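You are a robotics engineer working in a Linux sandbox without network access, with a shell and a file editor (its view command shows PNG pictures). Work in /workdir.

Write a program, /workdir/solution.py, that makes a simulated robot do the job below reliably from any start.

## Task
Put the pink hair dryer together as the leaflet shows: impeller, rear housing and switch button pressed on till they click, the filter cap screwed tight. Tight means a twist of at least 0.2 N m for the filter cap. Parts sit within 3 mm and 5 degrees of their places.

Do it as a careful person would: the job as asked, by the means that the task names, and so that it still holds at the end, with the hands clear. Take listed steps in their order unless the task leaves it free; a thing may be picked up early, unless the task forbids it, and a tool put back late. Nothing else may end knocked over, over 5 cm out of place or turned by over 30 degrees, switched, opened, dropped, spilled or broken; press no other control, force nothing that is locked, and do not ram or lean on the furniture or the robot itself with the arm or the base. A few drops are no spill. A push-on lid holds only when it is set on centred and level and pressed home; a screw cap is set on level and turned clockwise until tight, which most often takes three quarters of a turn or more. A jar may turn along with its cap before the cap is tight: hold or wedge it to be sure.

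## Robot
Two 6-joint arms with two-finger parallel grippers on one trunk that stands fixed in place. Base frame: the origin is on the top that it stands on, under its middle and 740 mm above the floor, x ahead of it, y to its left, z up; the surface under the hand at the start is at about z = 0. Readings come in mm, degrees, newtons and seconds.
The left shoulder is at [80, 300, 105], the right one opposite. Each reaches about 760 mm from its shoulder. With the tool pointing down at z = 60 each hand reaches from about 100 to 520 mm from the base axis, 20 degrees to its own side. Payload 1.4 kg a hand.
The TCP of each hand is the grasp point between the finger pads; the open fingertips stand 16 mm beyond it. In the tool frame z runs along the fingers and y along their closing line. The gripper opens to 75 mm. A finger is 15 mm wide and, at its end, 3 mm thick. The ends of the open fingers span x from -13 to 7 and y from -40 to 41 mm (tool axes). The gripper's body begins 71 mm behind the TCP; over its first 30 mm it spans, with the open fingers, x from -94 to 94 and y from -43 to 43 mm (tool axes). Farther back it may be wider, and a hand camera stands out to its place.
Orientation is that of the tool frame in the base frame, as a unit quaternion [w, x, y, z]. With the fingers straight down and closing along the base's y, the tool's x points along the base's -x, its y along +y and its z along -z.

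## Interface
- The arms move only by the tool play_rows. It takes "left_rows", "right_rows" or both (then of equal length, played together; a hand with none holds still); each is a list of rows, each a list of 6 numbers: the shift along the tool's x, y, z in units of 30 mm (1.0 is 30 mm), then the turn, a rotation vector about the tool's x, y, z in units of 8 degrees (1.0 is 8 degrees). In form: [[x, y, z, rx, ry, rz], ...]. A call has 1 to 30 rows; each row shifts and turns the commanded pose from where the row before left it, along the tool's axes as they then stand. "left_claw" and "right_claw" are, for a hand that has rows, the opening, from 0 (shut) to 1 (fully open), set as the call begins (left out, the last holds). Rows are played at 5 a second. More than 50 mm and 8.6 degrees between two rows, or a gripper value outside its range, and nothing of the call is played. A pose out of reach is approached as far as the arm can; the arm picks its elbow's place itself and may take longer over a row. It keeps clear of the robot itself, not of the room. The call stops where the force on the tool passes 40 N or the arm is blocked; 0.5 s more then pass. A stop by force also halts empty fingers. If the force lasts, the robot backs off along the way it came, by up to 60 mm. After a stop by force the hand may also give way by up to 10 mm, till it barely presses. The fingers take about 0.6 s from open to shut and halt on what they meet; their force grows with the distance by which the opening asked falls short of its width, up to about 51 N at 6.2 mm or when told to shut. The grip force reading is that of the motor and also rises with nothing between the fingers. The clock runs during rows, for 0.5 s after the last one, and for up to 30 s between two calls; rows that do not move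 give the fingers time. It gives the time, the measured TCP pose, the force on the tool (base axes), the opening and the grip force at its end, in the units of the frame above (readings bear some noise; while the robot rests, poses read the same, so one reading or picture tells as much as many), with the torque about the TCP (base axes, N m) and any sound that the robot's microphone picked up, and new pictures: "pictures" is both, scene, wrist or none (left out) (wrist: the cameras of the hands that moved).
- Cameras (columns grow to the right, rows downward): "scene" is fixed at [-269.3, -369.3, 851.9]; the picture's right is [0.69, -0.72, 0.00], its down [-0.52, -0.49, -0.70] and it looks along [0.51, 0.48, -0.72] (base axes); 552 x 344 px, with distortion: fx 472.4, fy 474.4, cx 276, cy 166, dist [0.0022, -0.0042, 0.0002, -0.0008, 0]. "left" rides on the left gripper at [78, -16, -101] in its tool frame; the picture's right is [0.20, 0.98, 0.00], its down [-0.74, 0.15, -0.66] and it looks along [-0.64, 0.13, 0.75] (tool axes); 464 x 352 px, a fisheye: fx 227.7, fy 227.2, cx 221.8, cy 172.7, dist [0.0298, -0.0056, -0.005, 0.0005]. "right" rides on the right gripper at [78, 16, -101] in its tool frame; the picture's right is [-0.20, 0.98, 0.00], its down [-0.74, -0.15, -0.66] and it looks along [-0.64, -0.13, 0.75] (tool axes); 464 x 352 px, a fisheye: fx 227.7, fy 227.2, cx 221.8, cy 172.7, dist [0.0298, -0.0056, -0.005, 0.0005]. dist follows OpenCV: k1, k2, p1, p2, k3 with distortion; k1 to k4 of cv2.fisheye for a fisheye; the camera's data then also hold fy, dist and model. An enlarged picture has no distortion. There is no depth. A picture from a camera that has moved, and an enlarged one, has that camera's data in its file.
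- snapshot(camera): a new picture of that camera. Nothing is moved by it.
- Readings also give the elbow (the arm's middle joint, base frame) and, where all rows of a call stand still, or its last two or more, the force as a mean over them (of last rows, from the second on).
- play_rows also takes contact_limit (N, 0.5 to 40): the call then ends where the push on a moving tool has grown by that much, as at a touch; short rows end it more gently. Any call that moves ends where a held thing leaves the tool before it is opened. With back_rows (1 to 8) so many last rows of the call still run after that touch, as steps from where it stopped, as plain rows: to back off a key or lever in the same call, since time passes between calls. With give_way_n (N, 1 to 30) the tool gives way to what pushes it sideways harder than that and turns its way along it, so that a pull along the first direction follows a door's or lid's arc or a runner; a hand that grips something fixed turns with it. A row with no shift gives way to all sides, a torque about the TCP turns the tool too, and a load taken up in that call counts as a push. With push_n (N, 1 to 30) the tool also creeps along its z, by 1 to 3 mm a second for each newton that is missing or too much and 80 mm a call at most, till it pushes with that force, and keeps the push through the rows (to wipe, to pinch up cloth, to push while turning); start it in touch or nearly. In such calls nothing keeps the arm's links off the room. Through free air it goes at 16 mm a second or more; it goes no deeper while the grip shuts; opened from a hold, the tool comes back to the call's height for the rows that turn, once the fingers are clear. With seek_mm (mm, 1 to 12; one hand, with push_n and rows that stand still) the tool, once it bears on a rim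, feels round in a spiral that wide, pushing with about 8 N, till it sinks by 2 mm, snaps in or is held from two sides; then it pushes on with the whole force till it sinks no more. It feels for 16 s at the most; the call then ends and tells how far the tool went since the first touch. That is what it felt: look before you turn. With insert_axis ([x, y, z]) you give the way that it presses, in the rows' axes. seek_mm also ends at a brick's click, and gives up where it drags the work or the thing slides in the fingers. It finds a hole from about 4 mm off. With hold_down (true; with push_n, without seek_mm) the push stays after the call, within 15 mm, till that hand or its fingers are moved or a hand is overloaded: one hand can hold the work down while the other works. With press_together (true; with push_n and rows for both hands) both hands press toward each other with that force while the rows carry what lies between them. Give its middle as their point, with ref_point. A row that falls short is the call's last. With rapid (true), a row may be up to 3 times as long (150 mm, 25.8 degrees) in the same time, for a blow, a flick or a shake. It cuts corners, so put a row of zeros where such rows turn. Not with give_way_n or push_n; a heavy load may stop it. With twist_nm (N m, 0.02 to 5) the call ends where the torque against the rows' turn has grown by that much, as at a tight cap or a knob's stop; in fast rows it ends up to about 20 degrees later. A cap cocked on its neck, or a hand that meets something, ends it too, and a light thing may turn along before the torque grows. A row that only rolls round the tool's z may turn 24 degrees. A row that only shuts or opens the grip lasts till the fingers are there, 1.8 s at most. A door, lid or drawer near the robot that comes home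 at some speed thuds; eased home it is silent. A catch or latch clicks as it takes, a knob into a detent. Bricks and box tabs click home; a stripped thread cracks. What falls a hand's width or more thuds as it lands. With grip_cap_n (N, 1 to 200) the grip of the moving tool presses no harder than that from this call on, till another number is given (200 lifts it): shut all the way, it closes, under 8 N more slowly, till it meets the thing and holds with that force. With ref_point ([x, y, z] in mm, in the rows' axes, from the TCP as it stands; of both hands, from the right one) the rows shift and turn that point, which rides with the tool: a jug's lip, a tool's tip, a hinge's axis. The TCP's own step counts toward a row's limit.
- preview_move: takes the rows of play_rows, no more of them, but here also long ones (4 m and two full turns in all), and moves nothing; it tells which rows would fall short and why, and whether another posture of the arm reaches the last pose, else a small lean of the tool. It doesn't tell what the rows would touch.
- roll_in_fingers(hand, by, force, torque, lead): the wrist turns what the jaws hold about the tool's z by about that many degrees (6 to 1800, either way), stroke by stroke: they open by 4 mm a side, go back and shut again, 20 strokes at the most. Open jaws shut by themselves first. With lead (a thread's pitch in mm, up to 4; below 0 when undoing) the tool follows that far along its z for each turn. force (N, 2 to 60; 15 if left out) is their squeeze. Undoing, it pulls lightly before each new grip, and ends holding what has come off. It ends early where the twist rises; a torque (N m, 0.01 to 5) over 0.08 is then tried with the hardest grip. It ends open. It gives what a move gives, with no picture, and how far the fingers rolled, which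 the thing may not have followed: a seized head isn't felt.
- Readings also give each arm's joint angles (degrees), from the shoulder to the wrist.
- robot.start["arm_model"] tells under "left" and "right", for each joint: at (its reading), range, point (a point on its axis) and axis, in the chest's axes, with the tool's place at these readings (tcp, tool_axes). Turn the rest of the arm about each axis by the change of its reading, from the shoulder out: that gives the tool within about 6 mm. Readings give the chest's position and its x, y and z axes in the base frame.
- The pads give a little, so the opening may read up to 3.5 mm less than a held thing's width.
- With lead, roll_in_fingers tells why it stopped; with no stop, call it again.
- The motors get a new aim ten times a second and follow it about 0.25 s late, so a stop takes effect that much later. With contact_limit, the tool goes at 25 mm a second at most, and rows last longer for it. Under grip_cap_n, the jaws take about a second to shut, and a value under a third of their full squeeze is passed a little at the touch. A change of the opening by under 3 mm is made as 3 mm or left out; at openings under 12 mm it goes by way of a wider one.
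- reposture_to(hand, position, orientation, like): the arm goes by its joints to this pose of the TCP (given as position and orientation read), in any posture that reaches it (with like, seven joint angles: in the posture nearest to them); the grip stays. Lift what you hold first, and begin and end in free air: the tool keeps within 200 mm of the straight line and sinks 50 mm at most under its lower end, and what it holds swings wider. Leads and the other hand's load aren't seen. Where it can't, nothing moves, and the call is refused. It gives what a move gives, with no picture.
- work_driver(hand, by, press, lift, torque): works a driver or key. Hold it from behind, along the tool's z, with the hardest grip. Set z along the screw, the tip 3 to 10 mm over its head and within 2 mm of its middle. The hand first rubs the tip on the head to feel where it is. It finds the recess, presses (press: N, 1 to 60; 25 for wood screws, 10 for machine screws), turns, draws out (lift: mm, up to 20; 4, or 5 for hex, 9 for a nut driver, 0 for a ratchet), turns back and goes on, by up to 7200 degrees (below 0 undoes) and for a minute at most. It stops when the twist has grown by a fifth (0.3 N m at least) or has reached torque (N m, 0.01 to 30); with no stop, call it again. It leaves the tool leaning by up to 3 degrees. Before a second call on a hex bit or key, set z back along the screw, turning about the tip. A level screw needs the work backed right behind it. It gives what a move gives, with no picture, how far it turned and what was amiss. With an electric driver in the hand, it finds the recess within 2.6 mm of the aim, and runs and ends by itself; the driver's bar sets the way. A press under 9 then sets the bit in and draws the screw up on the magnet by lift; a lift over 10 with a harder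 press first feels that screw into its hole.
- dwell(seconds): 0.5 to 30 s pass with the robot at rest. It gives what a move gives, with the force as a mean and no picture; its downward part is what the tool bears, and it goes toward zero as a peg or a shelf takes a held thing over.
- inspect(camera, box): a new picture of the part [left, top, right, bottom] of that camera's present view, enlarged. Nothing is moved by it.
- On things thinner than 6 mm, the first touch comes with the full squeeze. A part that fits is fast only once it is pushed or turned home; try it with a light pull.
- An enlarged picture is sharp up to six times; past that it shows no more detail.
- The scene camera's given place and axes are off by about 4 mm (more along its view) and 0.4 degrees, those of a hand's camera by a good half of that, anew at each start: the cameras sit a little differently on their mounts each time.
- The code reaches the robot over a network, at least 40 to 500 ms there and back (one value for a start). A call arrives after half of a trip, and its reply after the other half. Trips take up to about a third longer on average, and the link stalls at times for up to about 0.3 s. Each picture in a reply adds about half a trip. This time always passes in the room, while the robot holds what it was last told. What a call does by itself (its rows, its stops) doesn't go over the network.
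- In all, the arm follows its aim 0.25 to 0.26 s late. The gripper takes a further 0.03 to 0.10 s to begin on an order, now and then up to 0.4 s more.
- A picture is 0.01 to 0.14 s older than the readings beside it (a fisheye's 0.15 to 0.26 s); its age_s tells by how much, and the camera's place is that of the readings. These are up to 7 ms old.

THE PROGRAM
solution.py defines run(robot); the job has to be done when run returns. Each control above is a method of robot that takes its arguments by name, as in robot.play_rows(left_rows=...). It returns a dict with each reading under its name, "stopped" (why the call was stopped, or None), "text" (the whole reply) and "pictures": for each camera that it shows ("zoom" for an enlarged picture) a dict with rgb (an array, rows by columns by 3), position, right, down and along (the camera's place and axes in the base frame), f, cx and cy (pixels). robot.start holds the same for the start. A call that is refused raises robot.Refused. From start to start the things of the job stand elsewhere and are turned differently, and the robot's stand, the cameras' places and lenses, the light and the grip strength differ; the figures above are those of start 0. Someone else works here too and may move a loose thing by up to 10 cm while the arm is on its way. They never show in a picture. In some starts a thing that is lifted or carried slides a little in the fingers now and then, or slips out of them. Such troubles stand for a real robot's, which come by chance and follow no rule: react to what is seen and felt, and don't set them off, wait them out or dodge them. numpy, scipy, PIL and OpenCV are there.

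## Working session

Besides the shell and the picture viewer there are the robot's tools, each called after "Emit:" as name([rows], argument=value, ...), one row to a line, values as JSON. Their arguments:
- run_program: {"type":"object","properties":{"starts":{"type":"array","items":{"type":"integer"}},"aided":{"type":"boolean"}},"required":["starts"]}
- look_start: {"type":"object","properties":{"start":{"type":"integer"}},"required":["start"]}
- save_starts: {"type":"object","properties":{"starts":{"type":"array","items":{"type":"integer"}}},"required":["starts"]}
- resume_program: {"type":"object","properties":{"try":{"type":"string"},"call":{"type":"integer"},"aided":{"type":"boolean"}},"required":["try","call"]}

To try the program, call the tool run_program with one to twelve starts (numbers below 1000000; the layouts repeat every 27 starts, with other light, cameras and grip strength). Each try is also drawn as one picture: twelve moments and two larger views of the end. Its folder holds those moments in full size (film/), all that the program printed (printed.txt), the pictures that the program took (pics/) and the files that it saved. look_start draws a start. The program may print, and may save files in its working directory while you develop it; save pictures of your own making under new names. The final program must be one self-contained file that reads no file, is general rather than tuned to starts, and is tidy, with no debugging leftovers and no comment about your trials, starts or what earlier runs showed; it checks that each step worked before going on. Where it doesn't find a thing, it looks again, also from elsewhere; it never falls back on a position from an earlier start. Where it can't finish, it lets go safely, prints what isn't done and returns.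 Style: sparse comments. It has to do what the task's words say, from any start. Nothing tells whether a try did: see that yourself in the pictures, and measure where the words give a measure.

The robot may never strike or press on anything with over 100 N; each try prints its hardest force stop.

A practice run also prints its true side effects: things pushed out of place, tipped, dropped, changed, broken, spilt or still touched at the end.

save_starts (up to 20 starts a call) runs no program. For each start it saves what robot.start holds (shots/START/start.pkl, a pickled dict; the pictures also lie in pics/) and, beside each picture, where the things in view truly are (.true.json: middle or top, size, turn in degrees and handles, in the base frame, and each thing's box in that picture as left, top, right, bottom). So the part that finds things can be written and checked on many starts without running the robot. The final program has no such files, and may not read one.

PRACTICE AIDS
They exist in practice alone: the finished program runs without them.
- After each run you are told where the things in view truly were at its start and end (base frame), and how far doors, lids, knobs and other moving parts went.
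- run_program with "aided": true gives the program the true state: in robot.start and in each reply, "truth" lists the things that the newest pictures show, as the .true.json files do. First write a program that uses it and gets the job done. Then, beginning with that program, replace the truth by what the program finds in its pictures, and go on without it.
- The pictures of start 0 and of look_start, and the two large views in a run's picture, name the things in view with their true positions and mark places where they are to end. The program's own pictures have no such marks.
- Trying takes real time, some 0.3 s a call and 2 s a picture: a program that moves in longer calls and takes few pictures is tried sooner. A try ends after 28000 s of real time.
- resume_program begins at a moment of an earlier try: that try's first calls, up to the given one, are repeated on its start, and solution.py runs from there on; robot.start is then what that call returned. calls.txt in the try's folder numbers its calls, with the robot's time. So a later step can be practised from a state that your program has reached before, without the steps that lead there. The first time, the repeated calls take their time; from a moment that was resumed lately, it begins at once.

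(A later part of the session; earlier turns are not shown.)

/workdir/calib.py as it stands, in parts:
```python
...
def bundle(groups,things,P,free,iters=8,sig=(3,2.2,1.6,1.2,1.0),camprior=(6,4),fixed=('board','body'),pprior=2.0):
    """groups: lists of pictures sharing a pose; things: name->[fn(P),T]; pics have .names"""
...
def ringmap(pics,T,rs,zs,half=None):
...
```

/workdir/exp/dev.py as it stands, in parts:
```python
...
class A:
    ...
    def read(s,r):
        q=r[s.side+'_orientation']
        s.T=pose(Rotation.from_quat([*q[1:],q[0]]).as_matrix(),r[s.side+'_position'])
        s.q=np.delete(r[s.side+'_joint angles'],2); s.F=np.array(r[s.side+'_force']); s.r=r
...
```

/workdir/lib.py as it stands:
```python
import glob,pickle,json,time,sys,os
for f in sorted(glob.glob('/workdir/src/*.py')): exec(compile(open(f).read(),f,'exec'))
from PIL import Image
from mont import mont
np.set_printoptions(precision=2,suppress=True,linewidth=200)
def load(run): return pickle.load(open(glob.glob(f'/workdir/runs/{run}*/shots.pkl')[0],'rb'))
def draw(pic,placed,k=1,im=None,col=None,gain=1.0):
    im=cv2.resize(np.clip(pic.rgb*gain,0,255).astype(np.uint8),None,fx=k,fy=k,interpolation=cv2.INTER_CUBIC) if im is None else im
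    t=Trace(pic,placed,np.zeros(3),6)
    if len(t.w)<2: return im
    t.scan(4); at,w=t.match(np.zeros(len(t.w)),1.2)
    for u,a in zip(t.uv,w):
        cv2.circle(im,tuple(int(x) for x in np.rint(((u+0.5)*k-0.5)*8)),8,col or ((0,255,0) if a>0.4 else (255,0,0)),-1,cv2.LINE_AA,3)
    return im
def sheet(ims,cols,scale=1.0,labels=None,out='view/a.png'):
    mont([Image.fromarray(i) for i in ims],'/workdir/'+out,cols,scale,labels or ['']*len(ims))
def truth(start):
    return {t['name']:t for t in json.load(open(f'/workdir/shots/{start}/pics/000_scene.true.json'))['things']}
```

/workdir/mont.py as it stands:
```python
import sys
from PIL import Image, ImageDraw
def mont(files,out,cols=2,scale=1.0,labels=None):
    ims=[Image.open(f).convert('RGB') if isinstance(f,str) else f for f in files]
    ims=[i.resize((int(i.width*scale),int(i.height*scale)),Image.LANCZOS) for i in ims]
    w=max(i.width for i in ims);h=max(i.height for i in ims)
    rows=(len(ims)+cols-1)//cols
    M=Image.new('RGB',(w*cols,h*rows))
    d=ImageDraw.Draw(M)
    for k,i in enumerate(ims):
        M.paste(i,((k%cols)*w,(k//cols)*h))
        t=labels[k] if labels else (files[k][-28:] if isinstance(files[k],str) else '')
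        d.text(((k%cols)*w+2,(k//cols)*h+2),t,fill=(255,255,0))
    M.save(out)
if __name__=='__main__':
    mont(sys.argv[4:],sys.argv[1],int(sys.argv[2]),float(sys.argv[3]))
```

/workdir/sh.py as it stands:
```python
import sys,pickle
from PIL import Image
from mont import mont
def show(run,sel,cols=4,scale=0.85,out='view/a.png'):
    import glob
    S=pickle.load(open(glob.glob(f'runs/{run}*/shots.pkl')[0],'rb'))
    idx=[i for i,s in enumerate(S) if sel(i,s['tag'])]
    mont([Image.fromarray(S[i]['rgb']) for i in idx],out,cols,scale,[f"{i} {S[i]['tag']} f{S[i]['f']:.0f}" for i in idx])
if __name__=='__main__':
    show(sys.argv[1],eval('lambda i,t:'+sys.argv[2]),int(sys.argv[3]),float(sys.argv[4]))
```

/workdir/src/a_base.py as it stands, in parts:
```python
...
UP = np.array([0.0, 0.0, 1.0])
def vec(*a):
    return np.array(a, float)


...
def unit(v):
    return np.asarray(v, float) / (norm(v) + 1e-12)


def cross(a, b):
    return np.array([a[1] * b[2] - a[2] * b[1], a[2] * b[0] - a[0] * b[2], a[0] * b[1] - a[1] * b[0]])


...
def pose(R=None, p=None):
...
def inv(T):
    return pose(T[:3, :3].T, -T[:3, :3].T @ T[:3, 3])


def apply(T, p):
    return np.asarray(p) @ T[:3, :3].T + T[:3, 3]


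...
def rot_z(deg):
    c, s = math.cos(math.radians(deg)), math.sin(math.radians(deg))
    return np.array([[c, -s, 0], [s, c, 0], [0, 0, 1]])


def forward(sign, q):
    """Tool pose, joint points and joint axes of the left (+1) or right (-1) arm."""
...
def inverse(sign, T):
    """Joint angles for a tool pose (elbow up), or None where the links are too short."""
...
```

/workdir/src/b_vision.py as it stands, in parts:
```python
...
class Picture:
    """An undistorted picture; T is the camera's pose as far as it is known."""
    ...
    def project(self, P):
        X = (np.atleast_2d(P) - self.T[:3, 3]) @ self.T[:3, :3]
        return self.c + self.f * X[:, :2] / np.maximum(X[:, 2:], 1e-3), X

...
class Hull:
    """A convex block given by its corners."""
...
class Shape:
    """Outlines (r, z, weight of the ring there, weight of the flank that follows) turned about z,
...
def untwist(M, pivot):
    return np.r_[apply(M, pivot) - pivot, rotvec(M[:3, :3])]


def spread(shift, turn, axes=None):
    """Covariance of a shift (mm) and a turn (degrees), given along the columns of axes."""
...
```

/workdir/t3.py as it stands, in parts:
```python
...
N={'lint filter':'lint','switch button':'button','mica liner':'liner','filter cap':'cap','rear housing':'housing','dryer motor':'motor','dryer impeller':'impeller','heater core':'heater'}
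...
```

View /workdir/view/a.png

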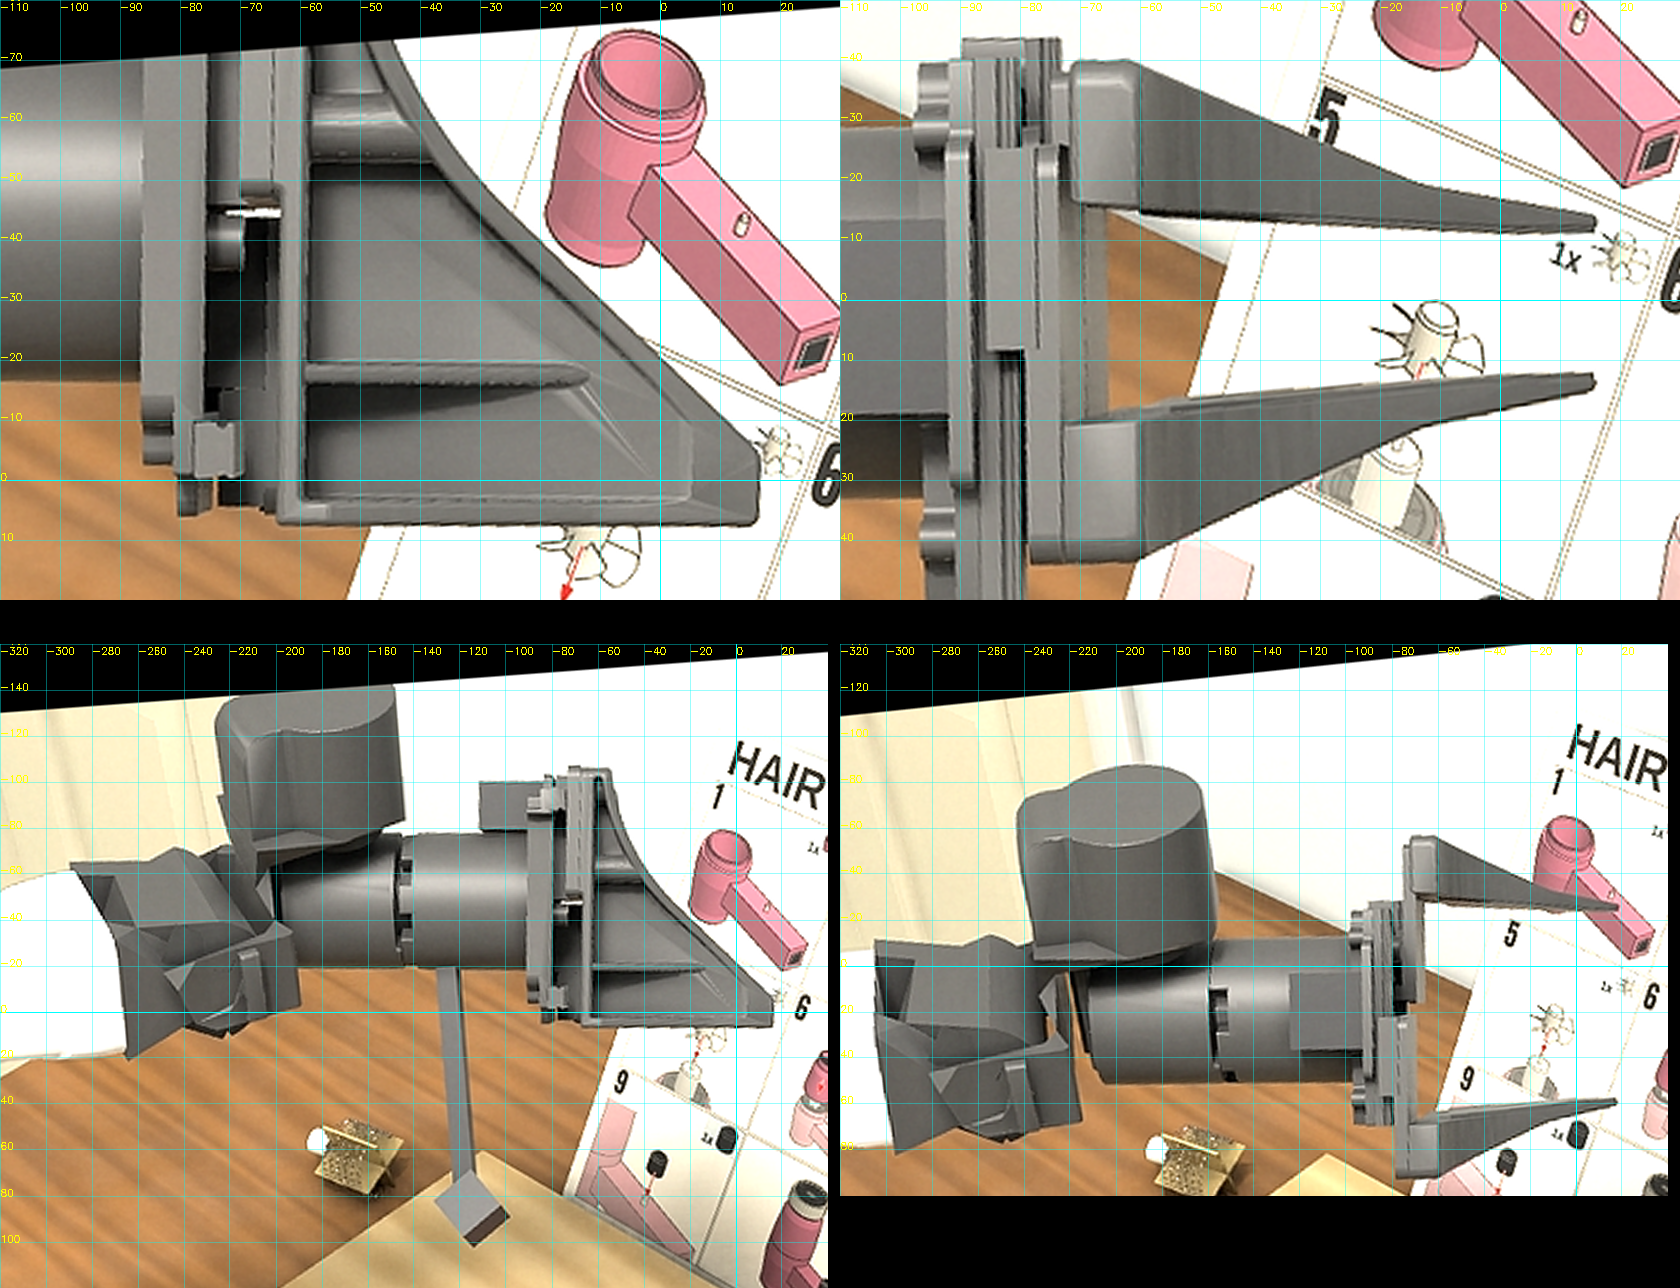

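```bash
cd /workdir
cat > t5.py <<'E'
from calib import *
import t3
from t3 import N
_,_,P=pickle.load(open('cal.pkl','rb'))
P.update(body_zs=73,body_z1=72.99,body_zc=81.99,body_rs=29.95,body_ro=29.95,body_ri=25.8,housing_z1=48,lint_h=15,impeller_h=21.5)
out={}
for st in (0,2,9):
    S=[s for s in load(f'005_start{st}') if s['tag']=='wide'];tr=truth(st)
    b=tr['dryer board'];B=pose(rot_z(b['yaw']),[b['centre'][0],b['centre'][1],0])
    things={'board':[t3.board,B],'body':[t3.body,B@pose(None,[-40,-15,14])]}
    for k,n in N.items():
        if n in('lint','button','liner','cap','motor','housing') and tr[k]['tilt']==0: things[n]=[getattr(t3,n),pose(None,[*tr[k]['centre'][:2],14])]
    groups=[];pl=[(f(P),T) for f,T in things.values()]
    for s in S:
        p=Picture(s);p.s=s;p.names=list(things);w=37.5
        p.blockers=[(Shape(blocks=[Hull([(x,k*(w+y),z) for x,z,yy in((7,16,3),(-5,16,3),(7,-63,30),(-90,-63,30)) for y in(0,yy)]) for k in(-1,1)]+[box(-100,8,-70,70,-200,-63)]),s['T'])]
        F=Fit([p],pl,s['T'][:3,3],spread(6,3.5)); 
        p.T=inv(F.M)@p.T; p.blockers=[(a,inv(F.M)@T) for a,T in p.blockers]; groups.append([p]); p.score=F.score
    print([round(g[0].score,2) for g in groups])
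    bundle(groups,things,P,[],iters=4,sig=(1.6,1.2,1.0))
    out[st]=[]
    for (p,) in groups:
        F=Fit([p],[(f(P),T) for f,T in things.values()],p.s['T'][:3,3],spread(3,1),search=False)
        out[st].append(dict(q=p.s['q'],T=p.s['T'],cmd=p.s['cmd'],read=p.read,cam=inv(F.M)@p.T,H=F.H,score=F.score,side=p.s['side']))
pickle.dump(out,open('poses.pkl','wb'))
for st in out:
  for o in out[st][:10]:
    E=o['cam']@inv(o['read']);d=untwist(E,o['T'][:3,3]);sd=np.sqrt(np.diag(np.linalg.inv(o['H'])))
    print(st,o['q'],d[:3],np.degrees(d[3:])@o['T'][:3,:3],'sd',sd[:3].max().round(2),np.degrees(sd[3:]).max().round(2))
E
python3 t5.py
```

```text
[np.float64(0.63), np.float64(0.53), np.float64(0.58), np.float64(0.59), np.float64(0.61), np.float64(0.56), np.float64(0.62), np.float64(0.62), np.float64(0.57), np.float64(0.6), np.float64(0.58), np.float64(0.61), np.float64(0.61), np.float64(0.62), np.float64(0.64), np.float64(0.58), np.float64(0.6), np.float64(0.6), np.float64(0.64), np.float64(0.64), np.float64(0.63), np.float64(0.57), np.float64(0.61), np.float64(0.65), np.float64(0.62), np.float64(0.57), np.float64(0.59), np.float64(0.57), np.float64(0.53), np.float64(0.62), np.float64(0.58), np.float64(0.57)]
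score 0.5853768461293715

[np.float64(0.55), np.float64(0.57), np.float64(0.58), np.float64(0.66), np.float64(0.57), np.float64(0.56), np.float64(0.61), np.float64(0.62), np.float64(0.62), np.float64(0.6), np.float64(0.62), np.float64(0.61), np.float64(0.62), np.float64(0.58), np.float64(0.51), np.float64(0.58), np.float64(0.55), np.float64(0.58), np.float64(0.55), np.float64(0.58), np.float64(0.57), np.float64(0.64), np.float64(0.57), np.float64(0.63), np.float64(0.66), np.float64(0.56), np.float64(0.66), np.float64(0.64), np.float64(0.59), np.float64(0.59), np.float64(0.56), np.float64(0.56)]
score 0.6102840672443249

[np.float64(0.54), np.float64(0.57), np.float64(0.56), np.float64(0.55), np.float64(0.6), np.float64(0.58), np.float64(0.59), np.float64(0.59), np.float64(0.52), np.float64(0.55), np.float64(0.58), np.float64(0.57), np.float64(0.53), np.float64(0.57), np.float64(0.63), np.float64(0.61), np.float64(0.56), np.float64(0.62), np.float64(0.59), np.float64(0.63), np.float64(0.54), np.float64(0.66), np.float64(0.62), np.float64(0.55), np.float64(0.58), np.float64(0.58), np.float64(0.6), np.float64(0.6), np.float64(0.59), np.float64(0.57), np.float64(0.56), np.float64(0.6)]
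score 0.5875525595613124

0 [27.4  7.3 86.1 79.  97.5 57.4] [-1.59  1.93  1.24] [ 0.15 -0.37  1.2 ] sd 0.42 0.14
0 [-19.1 -24.9 106.4  83.1  67.7 -90.9] [ 1.73 -0.66  5.37] [-0.5   0.05  0.68] sd 1.36 0.28
0 [34.1  6.  73.4 83.6 83.5 -6.1] [ 0.72  1.2  -0.09] [-0.45 -0.02  1.32] sd 0.6 0.16
0 [46.5  5.9 89.1 79.3 88.4 29.2] [-0.51  2.97 -0.96] [-0.89 -0.2   1.26] sd 0.55 0.2
0 [31.2 -8.6 99.5 71.6 99.7 62.8] [-3.64  1.26 -0.15] [ 0.04 -0.29  1.57] sd 0.56 0.18
0 [ 47.2  -1.9  87.5  80.   86.4 -60.3] [ 0.63 -0.75  0.21] [-0.51  0.88  0.57] sd 0.56 0.2
0 [ 19.9 -45.1 133.3  49.4  84.8  14.1] [-1.04  3.24 -0.25] [-0.15  0.24  1.73] sd 0.51 0.19
0 [ 20.6  -7.3 104.7  68.5  87.6  -3. ] [1.61 1.34 0.21] [-0.3  -0.37  0.66] sd 0.47 0.16
0 [ 61.7   2.1  87.5  60.3 118.1  85.6] [-3.33  1.25 -3.91] [-0.47 -0.54  2.15] sd 0.81 0.21
0 [ 59.8  -8.7 109.6  57.1 117.    5.4] [-1.24  0.43  0.29] [-0.65 -0.01  0.97] sd 0.34 0.16
2 [ -1.7  16.5  61.1  84.2  83.5 -69.5] [-0.22 -4.48  6.85] [-2.59 -1.49  1.72] sd 1.19 0.32
2 [ 18.9  -2.8  87.2  77.7 106.5  -1.9] [ 2.15 -4.99  7.45] [ 1.64 -2.17  1.13] sd 1.26 0.35
2 [ 20.8  -1.2  79.   81.4  92.7 -19.4] [ 0.08 -7.6   7.61] [-0.53 -2.46  1.16] sd 1.06 0.27
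2 [30.1 12.2 72.1 69.8 71.4 -5.4] [-3.35 -4.62  6.04] [ 0.59 -2.62  2.3 ] sd 0.48 0.13
2 [34.6 11.5 68.5 81.1 79.8  6.5] [-3.07 -6.84  4.84] [ 1.93 -2.51  2.16] sd 0.79 0.18
2 [ 21.3 -18.5 105.9  65.8  83.6  -5.6] [-2.82 -7.67  8.41] [ 0.53 -2.24  1.93] sd 0.88 0.23
2 [ 54.6  17.1  60.   82.5 103.9  -6.3] [ -7.72 -10.4    3.51] [ 1.21 -2.99  0.48] sd 0.67 0.17
2 [23.1 16.  79.  80.8 90.4 30.2] [ 0.7  -4.76  2.19] [ 2.32 -1.92  1.87] sd 0.72 0.22
2 [18.1 16.2 74.1 73.1 99.8 63.3] [-1.73 -4.8   5.16] [ 3.42 -0.03  1.38] sd 0.59 0.18
2 [ 28.5  16.   69.4  81.7  86.2 -61.5] [-3.37 -6.86  2.91] [-2.33 -1.8   1.02] sd 0.52 0.16
9 [17.7 -6.6 90.8 76.  73.6  1.3] [0.13 9.31 8.67] [-0.03 -4.14 -2.82] sd 0.91 0.26
9 [21.   2.7 74.9 81.1 87.6 19.6] [-0.41 10.36  7.29] [-1.65 -3.82 -1.95] sd 0.75 0.19
9 [18.7 -6.1 97.1 62.7 95.1  6.9] [-2.22 10.38  7.03] [-1.14 -4.11 -1.54] sd 0.59 0.17
9 [ 25.9  25.2  65.   83.2  91.2 -30.3] [-1.07 11.17  0.08] [ 1.88 -3.75 -0.89] sd 0.5 0.17
9 [ 37.   17.6  72.5  73.1  80.3 -63.5] [-4.9  12.45  4.25] [ 3.76 -1.64 -2.1 ] sd 0.34 0.14
9 [50.4 10.9 81.8 76.9 79.7  0.5] [-5.28 18.19  0.7 ] [ 0.36 -3.4  -2.19] sd 0.74 0.26
9 [ 46.9 -15.3 120.   33.2  92.5 -17.1] [-11.11  14.75   8.52] [ 1.1  -3.37 -2.46] sd 0.28 0.13
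9 [45.3 21.6 71.3 72.5 92.3  3.2] [-4.99 16.53  1.52] [-0.08 -3.71 -1.78] sd 0.4 0.18
9 [  9.3  21.5  67.1  63.5  62.2 -84.7] [-5.05  5.86 11.02] [ 3.89 -0.9  -3.45] sd 0.7 0.17
9 [ -0.2   0.3  98.   65.   62.  -76.1] [-2.59  5.49  9.21] [ 3.94 -1.92 -3.82] sd 0.79 0.22
```

```bash
cd /workdir; cat > t6.py <<'E'
from lib import *
out=pickle.load(open('poses.pkl','rb'))
def feats(sign,o,prev):
    T,P,A=forward(sign,o['q']); piv=T[:3,3]
    J=np.array([np.r_[cross(a,piv-p),a] for p,a in zip(P,A)]).T*np.pi/180
    masses=[(1,(P[1]+P[2])/2,1.4),(2,(P[2]+P[3])/2,1.0),(3,P[4],0.45),(4,apply(T,[-44,0,-165]),0.4),(5,apply(T,[-40,0,-85]),0.7)]
    tau=np.array([sum(cross(c-P[j],-UP*m*9.81e-3)@A[j] for k,c,m in masses if k>=j) for j in range(6)])
    dq=inverse(sign,o['cmd'])-o['q']
    R=T[:3,:3]
    F=dict(off=(J,np.ones(6)*3),mount=(np.kron(np.eye(2),R)*np.r_[1,1,1,[np.pi/180]*3],np.r_[3,3,3,1,1,1]),
      base=(np.array([np.r_[e,0,0,0] for e in np.eye(3)]+[np.r_[cross(e,piv-P[0]),e]*np.pi/180 for e in np.eye(3)]).T,np.r_[2,2,2,.5,.5,.5]),
      sag=((J*tau)[:,1:],np.ones(5)),gsign=((J*np.tanh(tau/0.03))[:,4:],np.ones(2)),lash=(J*np.tanh(dq/0.2),np.ones(6)),
      move=(J*np.sign(o['q']-prev),np.ones(6)),
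      gain=(J*(o['q']-np.array([20,0,90,70,90,0]))/57,np.ones(6)),
      len=(np.array([np.r_[unit(P[2]-P[1]),0,0,0],np.r_[unit(P[3]-P[2]),0,0,0]]).T,np.ones(2)*2))
    return F,tau
for use in (['off','mount','base'],['off','mount','base','sag'],['off','mount','base','sag','lash'],['off','mount','base','sag','move'],['off','mount','base','sag','move','gsign'],['off','mount','base','sag','move','gain','len']):
  print(use)
  for st in out:
    sign=1 if out[st][0]['side']=='left' else -1
    X=[];Y=[];W=[];prev=out[st][0]['q']
    for o in out[st]:
        F,tau=feats(sign,o,prev);prev=o['q'];X.append(np.hstack([F[k][0] for k in use]));sd=np.concatenate([F[k][1] for k in use])
        Y.append(untwist(o['cam']@inv(o['read']),o['T'][:3,3]));W.append(np.linalg.inv(np.linalg.inv(o['H'])*0.3+spread(0.3,0.05)))
    X,Y,W=X[1:],Y[1:],W[1:]
    H=sum(x.T@w@x for x,w in zip(X,W))+np.diag(1/sd**2);th=np.linalg.solve(H,sum(x.T@w@y for x,w,y in zip(X,W,Y)))
    r=np.array([y-x@th for x,y in zip(X,Y)]);chi=np.mean([a@w@a for a,w in zip(r,W)])/6
    i=0;txt=''
    for k in use:
        n=F[k][0].shape[1]
        if k not in('base',) and (k==use[-1] or len(use)==5): txt+=f' {k}{th[i:i+n]}'
        i+=n
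    print('  ',st,'rms',r[:,:3].std(0),np.degrees(r[:,3:]).std(0),'chi %.2f'%chi,txt)
print(tau)
E
python3 t6.py
```

```text
['off', 'mount', 'base']
   0 rms [0.92 1.37 0.93] [0.42 0.26 0.44] chi 12.48 
   2 rms [1.17 1.25 1.35] [0.31 0.29 0.34] chi 9.53 
   9 rms [0.83 0.92 1.08] [0.22 0.17 0.24] chi 6.76 
['off', 'mount', 'base', 'sag']
   0 rms [1.   1.25 0.86] [0.32 0.18 0.41] chi 10.08  sag[0.05 0.24 0.58 2.26 5.42]
   2 rms [1.21 1.2  1.22] [0.3  0.28 0.32] chi 8.13  sag[0.07 0.32 0.21 1.59 1.63]
   9 rms [0.85 0.85 0.81] [0.21 0.16 0.23] chi 5.31  sag[0.08 0.26 0.18 1.36 1.94]
['off', 'mount', 'base', 'sag', 'lash']
   0 rms [0.6  1.03 0.86] [0.33 0.15 0.11] chi 2.95  off[ 0.13  1.02 -1.99  0.66 -0.27 -0.74] mount[-0.69  1.43  0.96 -0.1  -0.09 -0.04] sag[0.01 0.22 0.28 1.54 1.52] lash[-0.17 -0.    0.   -0.11 -0.19 -0.41]
   2 rms [0.96 0.89 1.19] [0.26 0.26 0.17] chi 3.48  off[ 0.37 -0.34 -2.26 -2.48 -1.03 -0.8 ] mount[-1.52 -1.47  0.99  0.08  0.2   0.21] sag[ 0.02  0.3   0.24  1.1  -0.41] lash[-0.16 -0.02 -0.05 -0.1  -0.2  -0.17]
   9 rms [0.57 0.52 0.75] [0.16 0.14 0.11] chi 2.01  off[-0.78  0.2  -0.3  -4.47 -1.64 -1.79] mount[-2.35  2.46  0.61  0.42 -0.08 -0.41] sag[0.07 0.24 0.21 1.24 0.92] lash[-0.18 -0.03 -0.01 -0.04 -0.12 -0.16]
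['off', 'mount', 'base', 'sag', 'move']
   0 rms [0.59 0.99 0.87] [0.33 0.15 0.1 ] chi 2.85  off[ 0.13  1.05 -1.9   0.62 -0.28 -0.74] mount[-0.71  1.42  1.06 -0.1  -0.09 -0.04] sag[0.   0.21 0.29 1.55 1.47] move[-0.17  0.01  0.02 -0.11 -0.19 -0.41]
   2 rms [1.02 0.92 1.19] [0.25 0.24 0.16] chi 3.48  off[ 0.41 -0.38 -2.35 -2.55 -1.01 -0.8 ] mount[-1.48 -1.44  1.1   0.09  0.22  0.21] sag[ 0.03  0.34  0.14  0.75 -0.89] move[-0.12 -0.02 -0.05 -0.09 -0.22 -0.18]
   9 rms [0.58 0.5  0.75] [0.16 0.14 0.11] chi 1.99  off[-0.78  0.21 -0.31 -4.47 -1.63 -1.8 ] mount[-2.35  2.46  0.69  0.42 -0.08 -0.41] sag[0.07 0.24 0.2  1.2  0.91] move[-0.17 -0.03 -0.01 -0.05 -0.11 -0.15]
['off', 'mount', 'base', 'sag', 'move', 'gsign']
   0 rms [0.57 0.98 0.87] [0.33 0.16 0.1 ] chi 2.80  gsign[-0.01  0.24]
   2 rms [1.02 0.92 1.19] [0.25 0.24 0.15] chi 3.43  gsign[ 0.06 -0.18]
   9 rms [0.58 0.5  0.75] [0.15 0.14 0.11] chi 1.96  gsign[0.02 0.16]
['off', 'mount', 'base', 'sag', 'move', 'gain', 'len']
   0 rms [0.57 0.92 0.83] [0.33 0.16 0.1 ] chi 2.61  len[ 1.51 -1.87]
   2 rms [1.   0.92 1.18] [0.24 0.24 0.16] chi 3.25  len[-1.92 -2.85]
   9 rms [0.56 0.5  0.73] [0.15 0.14 0.1 ] chi 1.83  len[-0.29 -1.4 ]
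[ 0.    6.43  5.46  0.85 -0.04 -0.01]
```

```bash
cd /workdir; cat > t7.py <<'E'
exec(open('t6.py').read().split('for use in')[0])
use=['off','mount','base','sag','lash']
img=np.full((3*260,6*290,3),255,np.uint8)
for si,st in enumerate(out):
    sign=1 if out[st][0]['side']=='left' else -1
    X=[];Y=[];W=[];prev=out[st][0]['q'];T=[];Fs=[];D=[]
    for o in out[st]:
        F,tau=feats(sign,o,prev);prev=o['q'];X.append(np.hstack([F[k][0] for k in use]));sd=np.concatenate([F[k][1] for k in use])
        Y.append(untwist(o['cam']@inv(o['read']),o['T'][:3,3]));W.append(np.linalg.inv(np.linalg.inv(o['H'])*0.3+spread(0.3,0.05)+F['off'][0]@np.diag([.1,.03,.03,.1,.3,.1])**2@F['off'][0].T));T.append(tau);Fs.append(F);D.append(inverse(sign,o['cmd'])-o['q'])
    H=sum(x.T@w@x for x,w in zip(X,W))+np.diag(1/sd**2);th=np.linalg.solve(H,sum(x.T@w@y for x,w,y in zip(X,W,Y)))
    print(th)
    t0=th.copy();t0[18:]=0
    E=np.array([np.linalg.solve(F['off'][0],y-x@t0) for x,y,F in zip(X,Y,Fs)]);T=np.array(T);D=np.array(D)
    for j in range(6):
        x=T[:,j] if j else D[:,0]
        lo,hi=x.min(),x.max()
        cv2.putText(img,f'{st} J{j+1} {lo:.2f}..{hi:.2f} sd{E[:,j].std():.2f}',(j*290,si*260+12),0,0.4,(0,0,0))
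        for a,e,d in zip(x,E[:,j]-E[:,j].mean(),D[:,j]):
            cv2.circle(img,(int(j*290+20+250*(a-lo)/(hi-lo)),int(si*260+130-e*110)),3,(255,0,0) if d>0.2 else (0,0,255) if d<-0.2 else (0,160,0),-1)
sheet([img],1)
E
python3 t7.py
```

```text
[ 0.06  0.89 -2.01  0.39 -0.26 -0.82 -0.4   1.49  1.55 -0.07 -0.05 -0.04 -0.51  1.53 -1.07  0.14 -1.16 -0.    0.01  0.25  0.3   0.92  0.5  -0.18 -0.02 -0.02 -0.12 -0.2  -0.43]
[  0.26  -0.3   -2.97  -2.21  -1.09  -0.92  -2.02  -1.37   0.78   0.06   0.15   0.22 -11.96   4.18  -0.63   0.24   0.25  -0.01   0.01   0.37   0.22   0.97  -0.25  -0.15  -0.05  -0.11  -0.11  -0.19
  -0.21]
[ -0.72   0.1   -0.75  -4.27  -1.58  -1.8   -2.67   2.33   0.18   0.5   -0.15  -0.4  -16.21   2.13   2.69  -0.25  -1.19  -0.02   0.07   0.27   0.19   0.93   0.28  -0.18  -0.03  -0.01  -0.04  -0.14
  -0.16]
```

View /workdir/view/a.png

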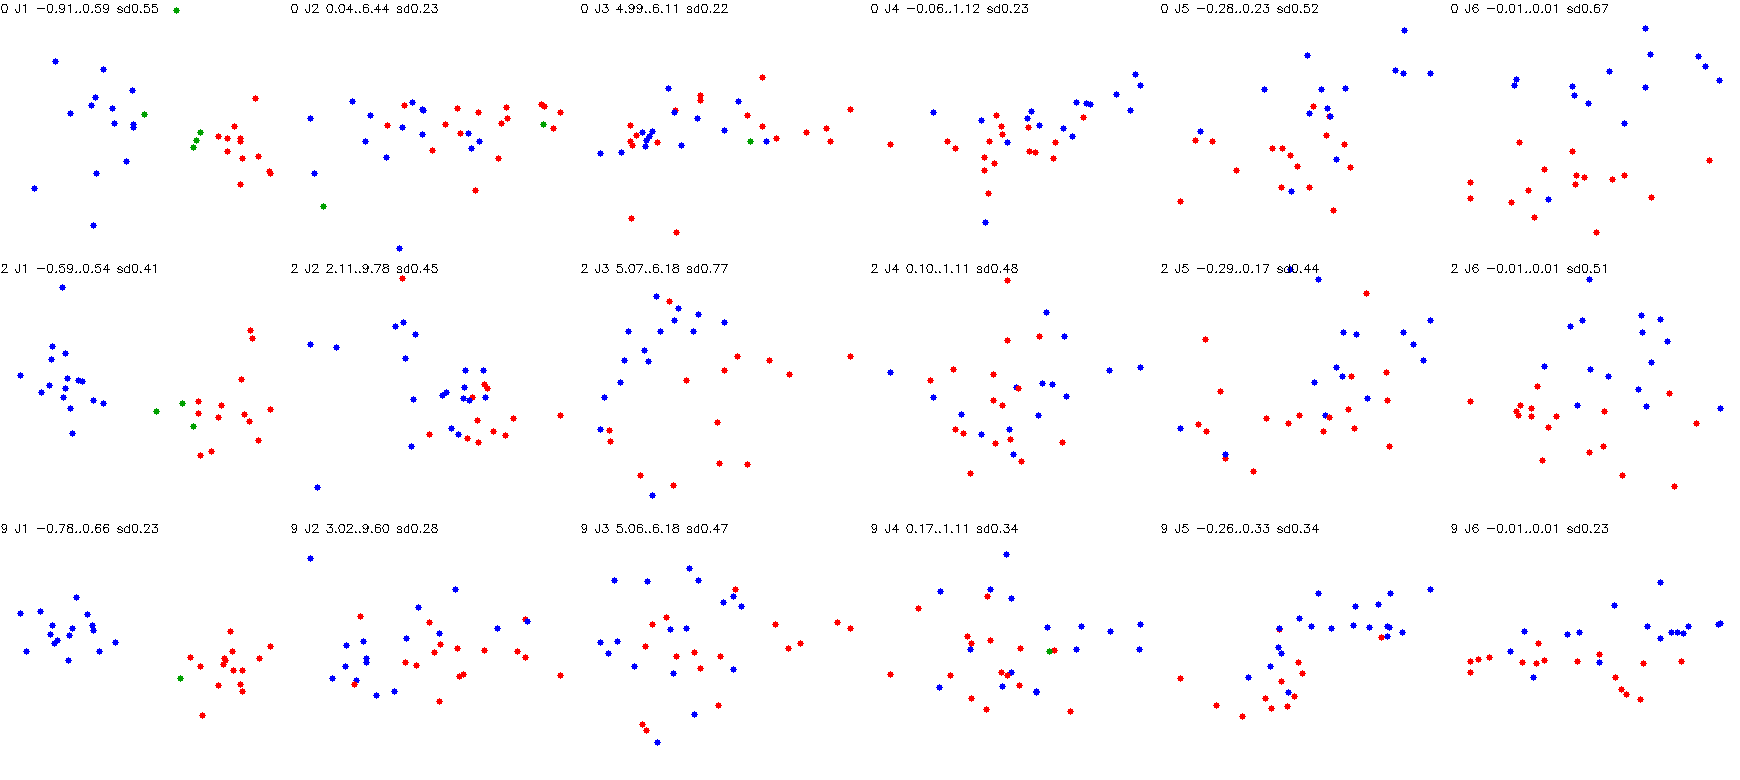

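```bash
cd /workdir; cat > t8.py <<'E'
from lib import *
for st in (0,2,9):
    S=[s for s in load(f'005_start{st}') if s['tag']=='wide']; side=S[0]['side'];sign=1 if side=='left' else -1
    D=[];Tq=[]
    for s in S:
        T,P,A=forward(sign,s['q']);F=np.array(s['r'][side+'_force']);M=np.array(s['r'][side+'_wrist_torque'])
        Tq.append([a@(cross(T[:3,3]-p,F)/1000+M) for p,a in zip(P,A)]);D.append(s['q']-inverse(sign,s['cmd']))
    D=np.array(D);Tq=np.array(Tq)
    k=(D*Tq).sum(0)/(D*D).sum(0)
    print(st,'K Nm/rad',k*57.3,'res',(Tq-D*k).std(0),'\n  lag+',[np.median(d[d>0]).round(2) for d in D.T],'lag-',[np.median(d[d<0]).round(2) for d in D.T])
ims=[]
for st in (0,3,4,11):
    d=pickle.load(open(f'shots/{st}/start.pkl','rb'));p=Picture(d['pictures']['scene']);tr=truth(st)
    im=cv2.resize(p.rgb,None,fx=1.6,fy=1.6)
    def line(a,b,col=(0,255,0)):
        u=p.project(np.array([a,b],float))[0]*1.6; cv2.line(im,tuple(u[0].astype(int)),tuple(u[1].astype(int)),col,1,cv2.LINE_AA)
    l=tr['dryer leaflet'];L=pose(rot_z(l['yaw']),[*l['centre'][:2],0])
    for x in(-210,210):
        for a,b in(((x,-96,0),(x,96,0)),((x,-96,0),(x,35,265)),((x,96,0),(x,35,265))): line(apply(L,a),apply(L,b))
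    line(apply(L,(-210,35,265)),apply(L,(210,35,265)))
    for a in range(0,360,20):
        for z in (0,40): line(rot_z(a)@vec(55,0,z),rot_z(a+20)@vec(55,0,z),(255,255,0))
    line((0,0,60),(-160,0,480),(255,0,0));line((-160,0,480),(-160,0,800),(255,0,0))
    ims.append(im)
sheet(ims,2)
E
python3 t8.py
```

```text
0 K Nm/rad [ 19.57 -12.66  41.83  -8.63  -2.02   2.01] res [0.17 0.26 0.23 0.43 0.11 0.07] 
  lag+ [np.float64(0.41), np.float64(0.72), np.float64(0.94), np.float64(1.21), np.float64(0.91), np.float64(1.2)] lag- [np.float64(-0.41), np.float64(-0.65), np.float64(-1.11), np.float64(-0.87), np.float64(-1.0), np.float64(-1.26)]
2 K Nm/rad [  7.63 -16.53  46.82 -14.89   1.83   1.96] res [0.23 0.33 0.36 0.69 0.09 0.07] 
  lag+ [np.float64(0.38), np.float64(1.14), np.float64(1.39), np.float64(0.97), np.float64(1.06), np.float64(0.88)] lag- [np.float64(-0.31), np.float64(-0.71), np.float64(-0.92), np.float64(-1.1), np.float64(-0.9), np.float64(-0.7)]
9 K Nm/rad [ 16.62 -15.79  49.11 -14.4   -0.04   1.87] res [0.23 0.39 0.36 0.65 0.12 0.08] 
  lag+ [np.float64(0.5), np.float64(0.9), np.float64(1.41), np.float64(1.14), np.float64(0.94), np.float64(1.04)] lag- [np.float64(-0.42), np.float64(-1.11), np.float64(-0.77), np.float64(-1.17), np.float64(-0.77), np.float64(-1.02)]
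```

View /workdir/view/a.png

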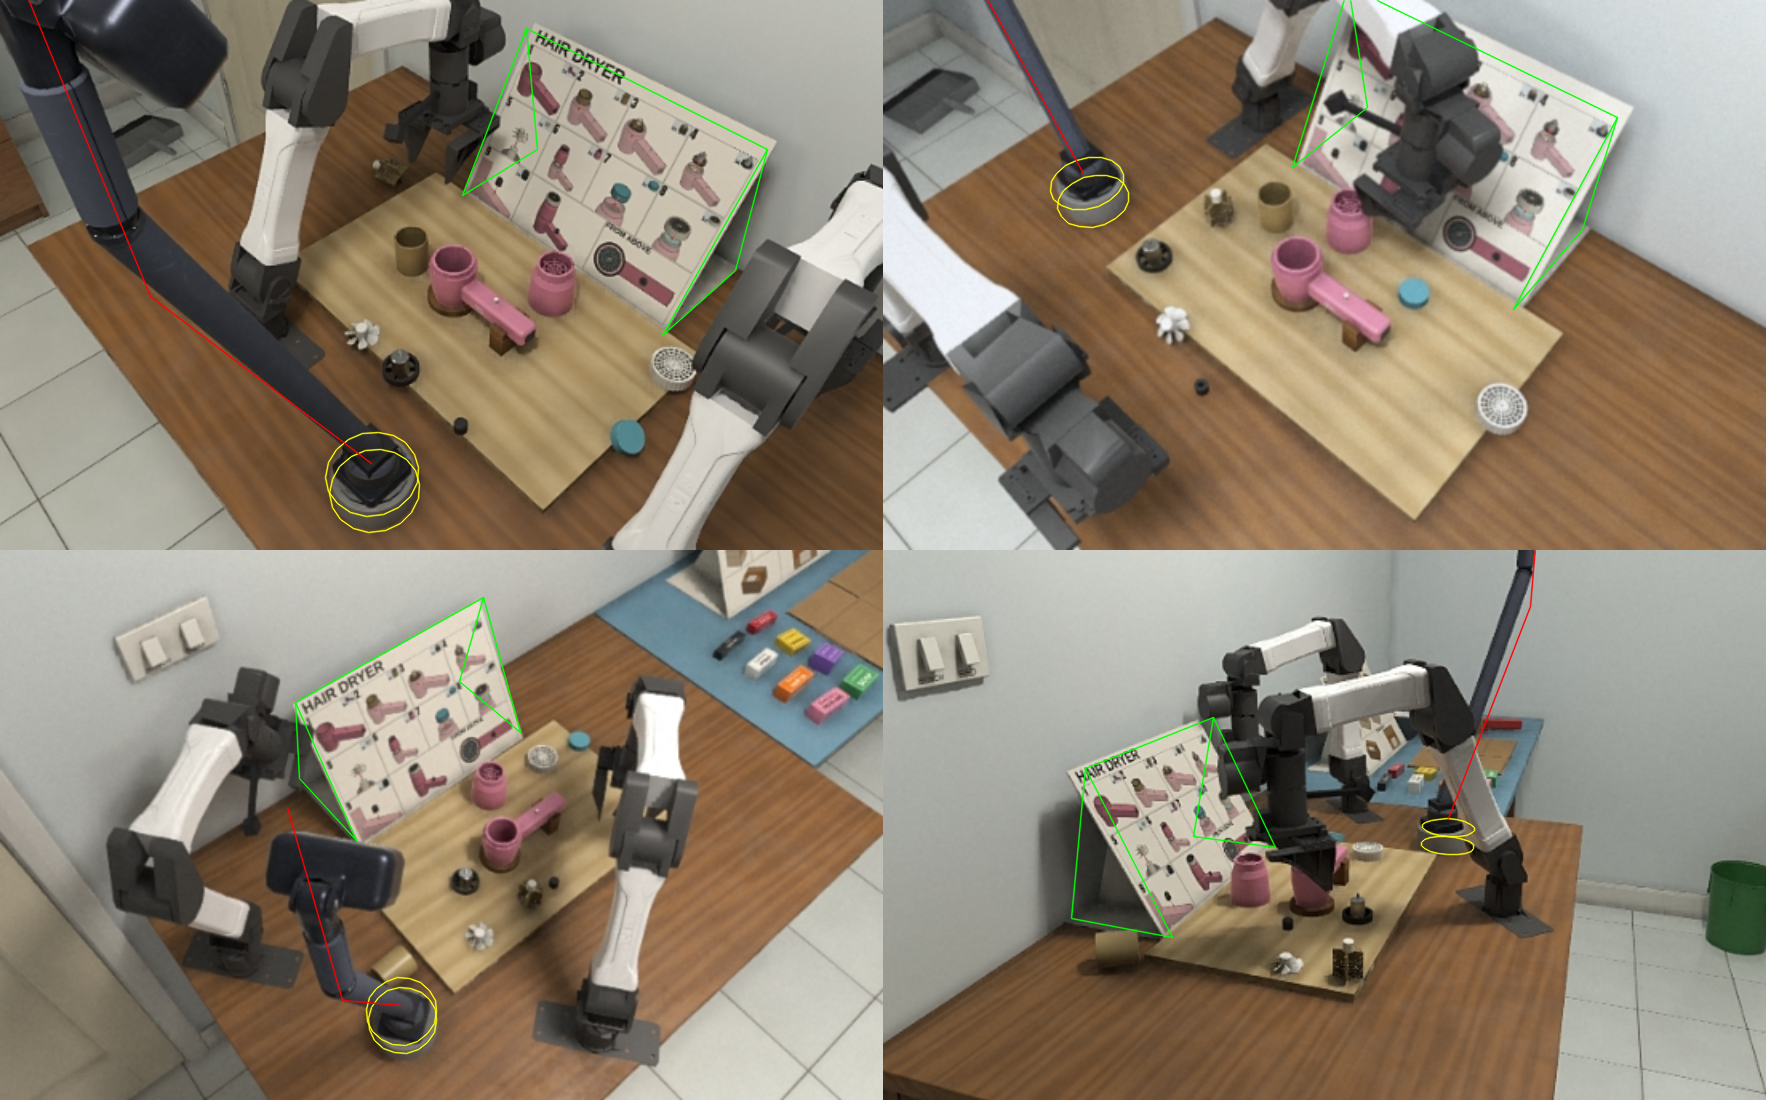

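```bash
cd /workdir; cat > t8.py <<'E'
from lib import *
from scipy.optimize import least_squares
data=[]
for st in (0,2,9):
    S=[s for s in load(f'005_start{st}') if s['tag']=='wide']; side=S[0]['side'];sign=1 if side=='left' else -1
    for s in S:
        T,P,A=forward(sign,s['q']);F=np.array(s['r'][side+'_force']);M=np.array(s['r'][side+'_wrist_torque'])
        J=np.array([np.r_[cross(a,T[:3,3]-p)/1000,a] for p,a in zip(P,A)]).T
        data.append((J,np.radians(s['q']-inverse(sign,s['cmd'])),F,M))
def res(x,mode):
    out=[]
    for J,d,F,M in data:
        tau=x[:6]*d
        if mode==0: w=np.linalg.lstsq(J[:3].T,tau,rcond=None)[0]; out+=list(w-F)
        else:
            Sx=np.r_[1,1,1,[x[6]]*3];Js=J*Sx[:,None];w=Sx*np.linalg.solve(Js@Js.T+x[7]**2*np.eye(6),Js@tau);out+=list(w[:3]-F)+list((w[3:]-M)*20)
    return np.array(out)
for m in (0,1):
    r=least_squares(res,[80,80,80,10,10,10,0.2,0.05],args=(m,));print(m,r.x,r.fun.reshape(len(data),-1).std(0))
E
python3 t8.py
cat > t9.py <<'E'
from calib import *
groups,Ts,P=pickle.load(open('cal.pkl','rb'))
ims=[]
for n,idx,rs,zs in (('housing',(21,22,23),(18,37),(-2,79)),('body',(0,1,2),(18,40),(-2,85)),('lint',(27,28,29),(16,24),(-2,18)),('impeller',(15,16,17),(4,12),(14,25))):
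    k=9 if n in('housing','body') else 20
    r=np.arange(*rs,1/4.5 if k==9 else 0.1);z=np.arange(*zs,1/4.5 if k==9 else 0.1)[::-1]
    m=ringmap([groups[i][0] for i in idx],Ts[n],r,z)
    im=cv2.applyColorMap(np.clip(m/m.max()*255,0,255).astype(np.uint8),cv2.COLORMAP_INFERNO)[...,::-1]
    im=cv2.resize(im,None,fx=2,fy=2);im=cv2.copyMakeBorder(im,0,14,22,0,cv2.BORDER_CONSTANT)
    for v in range(rs[0],rs[1],4 if k==9 else 2): cv2.putText(im,str(v),(int(22+(v-rs[0])*k-5),im.shape[0]-2),0,0.33,(255,255,255)); im[-17:-12,int(22+(v-rs[0])*k)]=255
    for v in range(max(0,zs[0]),zs[1],4 if k==9 else 2): cv2.putText(im,str(v),(0,int((z[0]-v)*k+4)),0,0.33,(255,255,255)); im[int((z[0]-v)*k),18:24]=255
    ims.append(im)
S=load('004')
sheet(ims+[S[i]['rgb'] for i in (33,)],5)
E
python3 t9.py
```

```text
0 [22.19  9.22 76.    1.55 -1.55 -2.8   0.2   0.05] [0.91 0.72 0.93]
1 [ 3.33  4.08  9.24  2.13  2.49  2.9   0.   -0.  ] [1.75 1.25 1.8  0.68 0.95 0.56]
```

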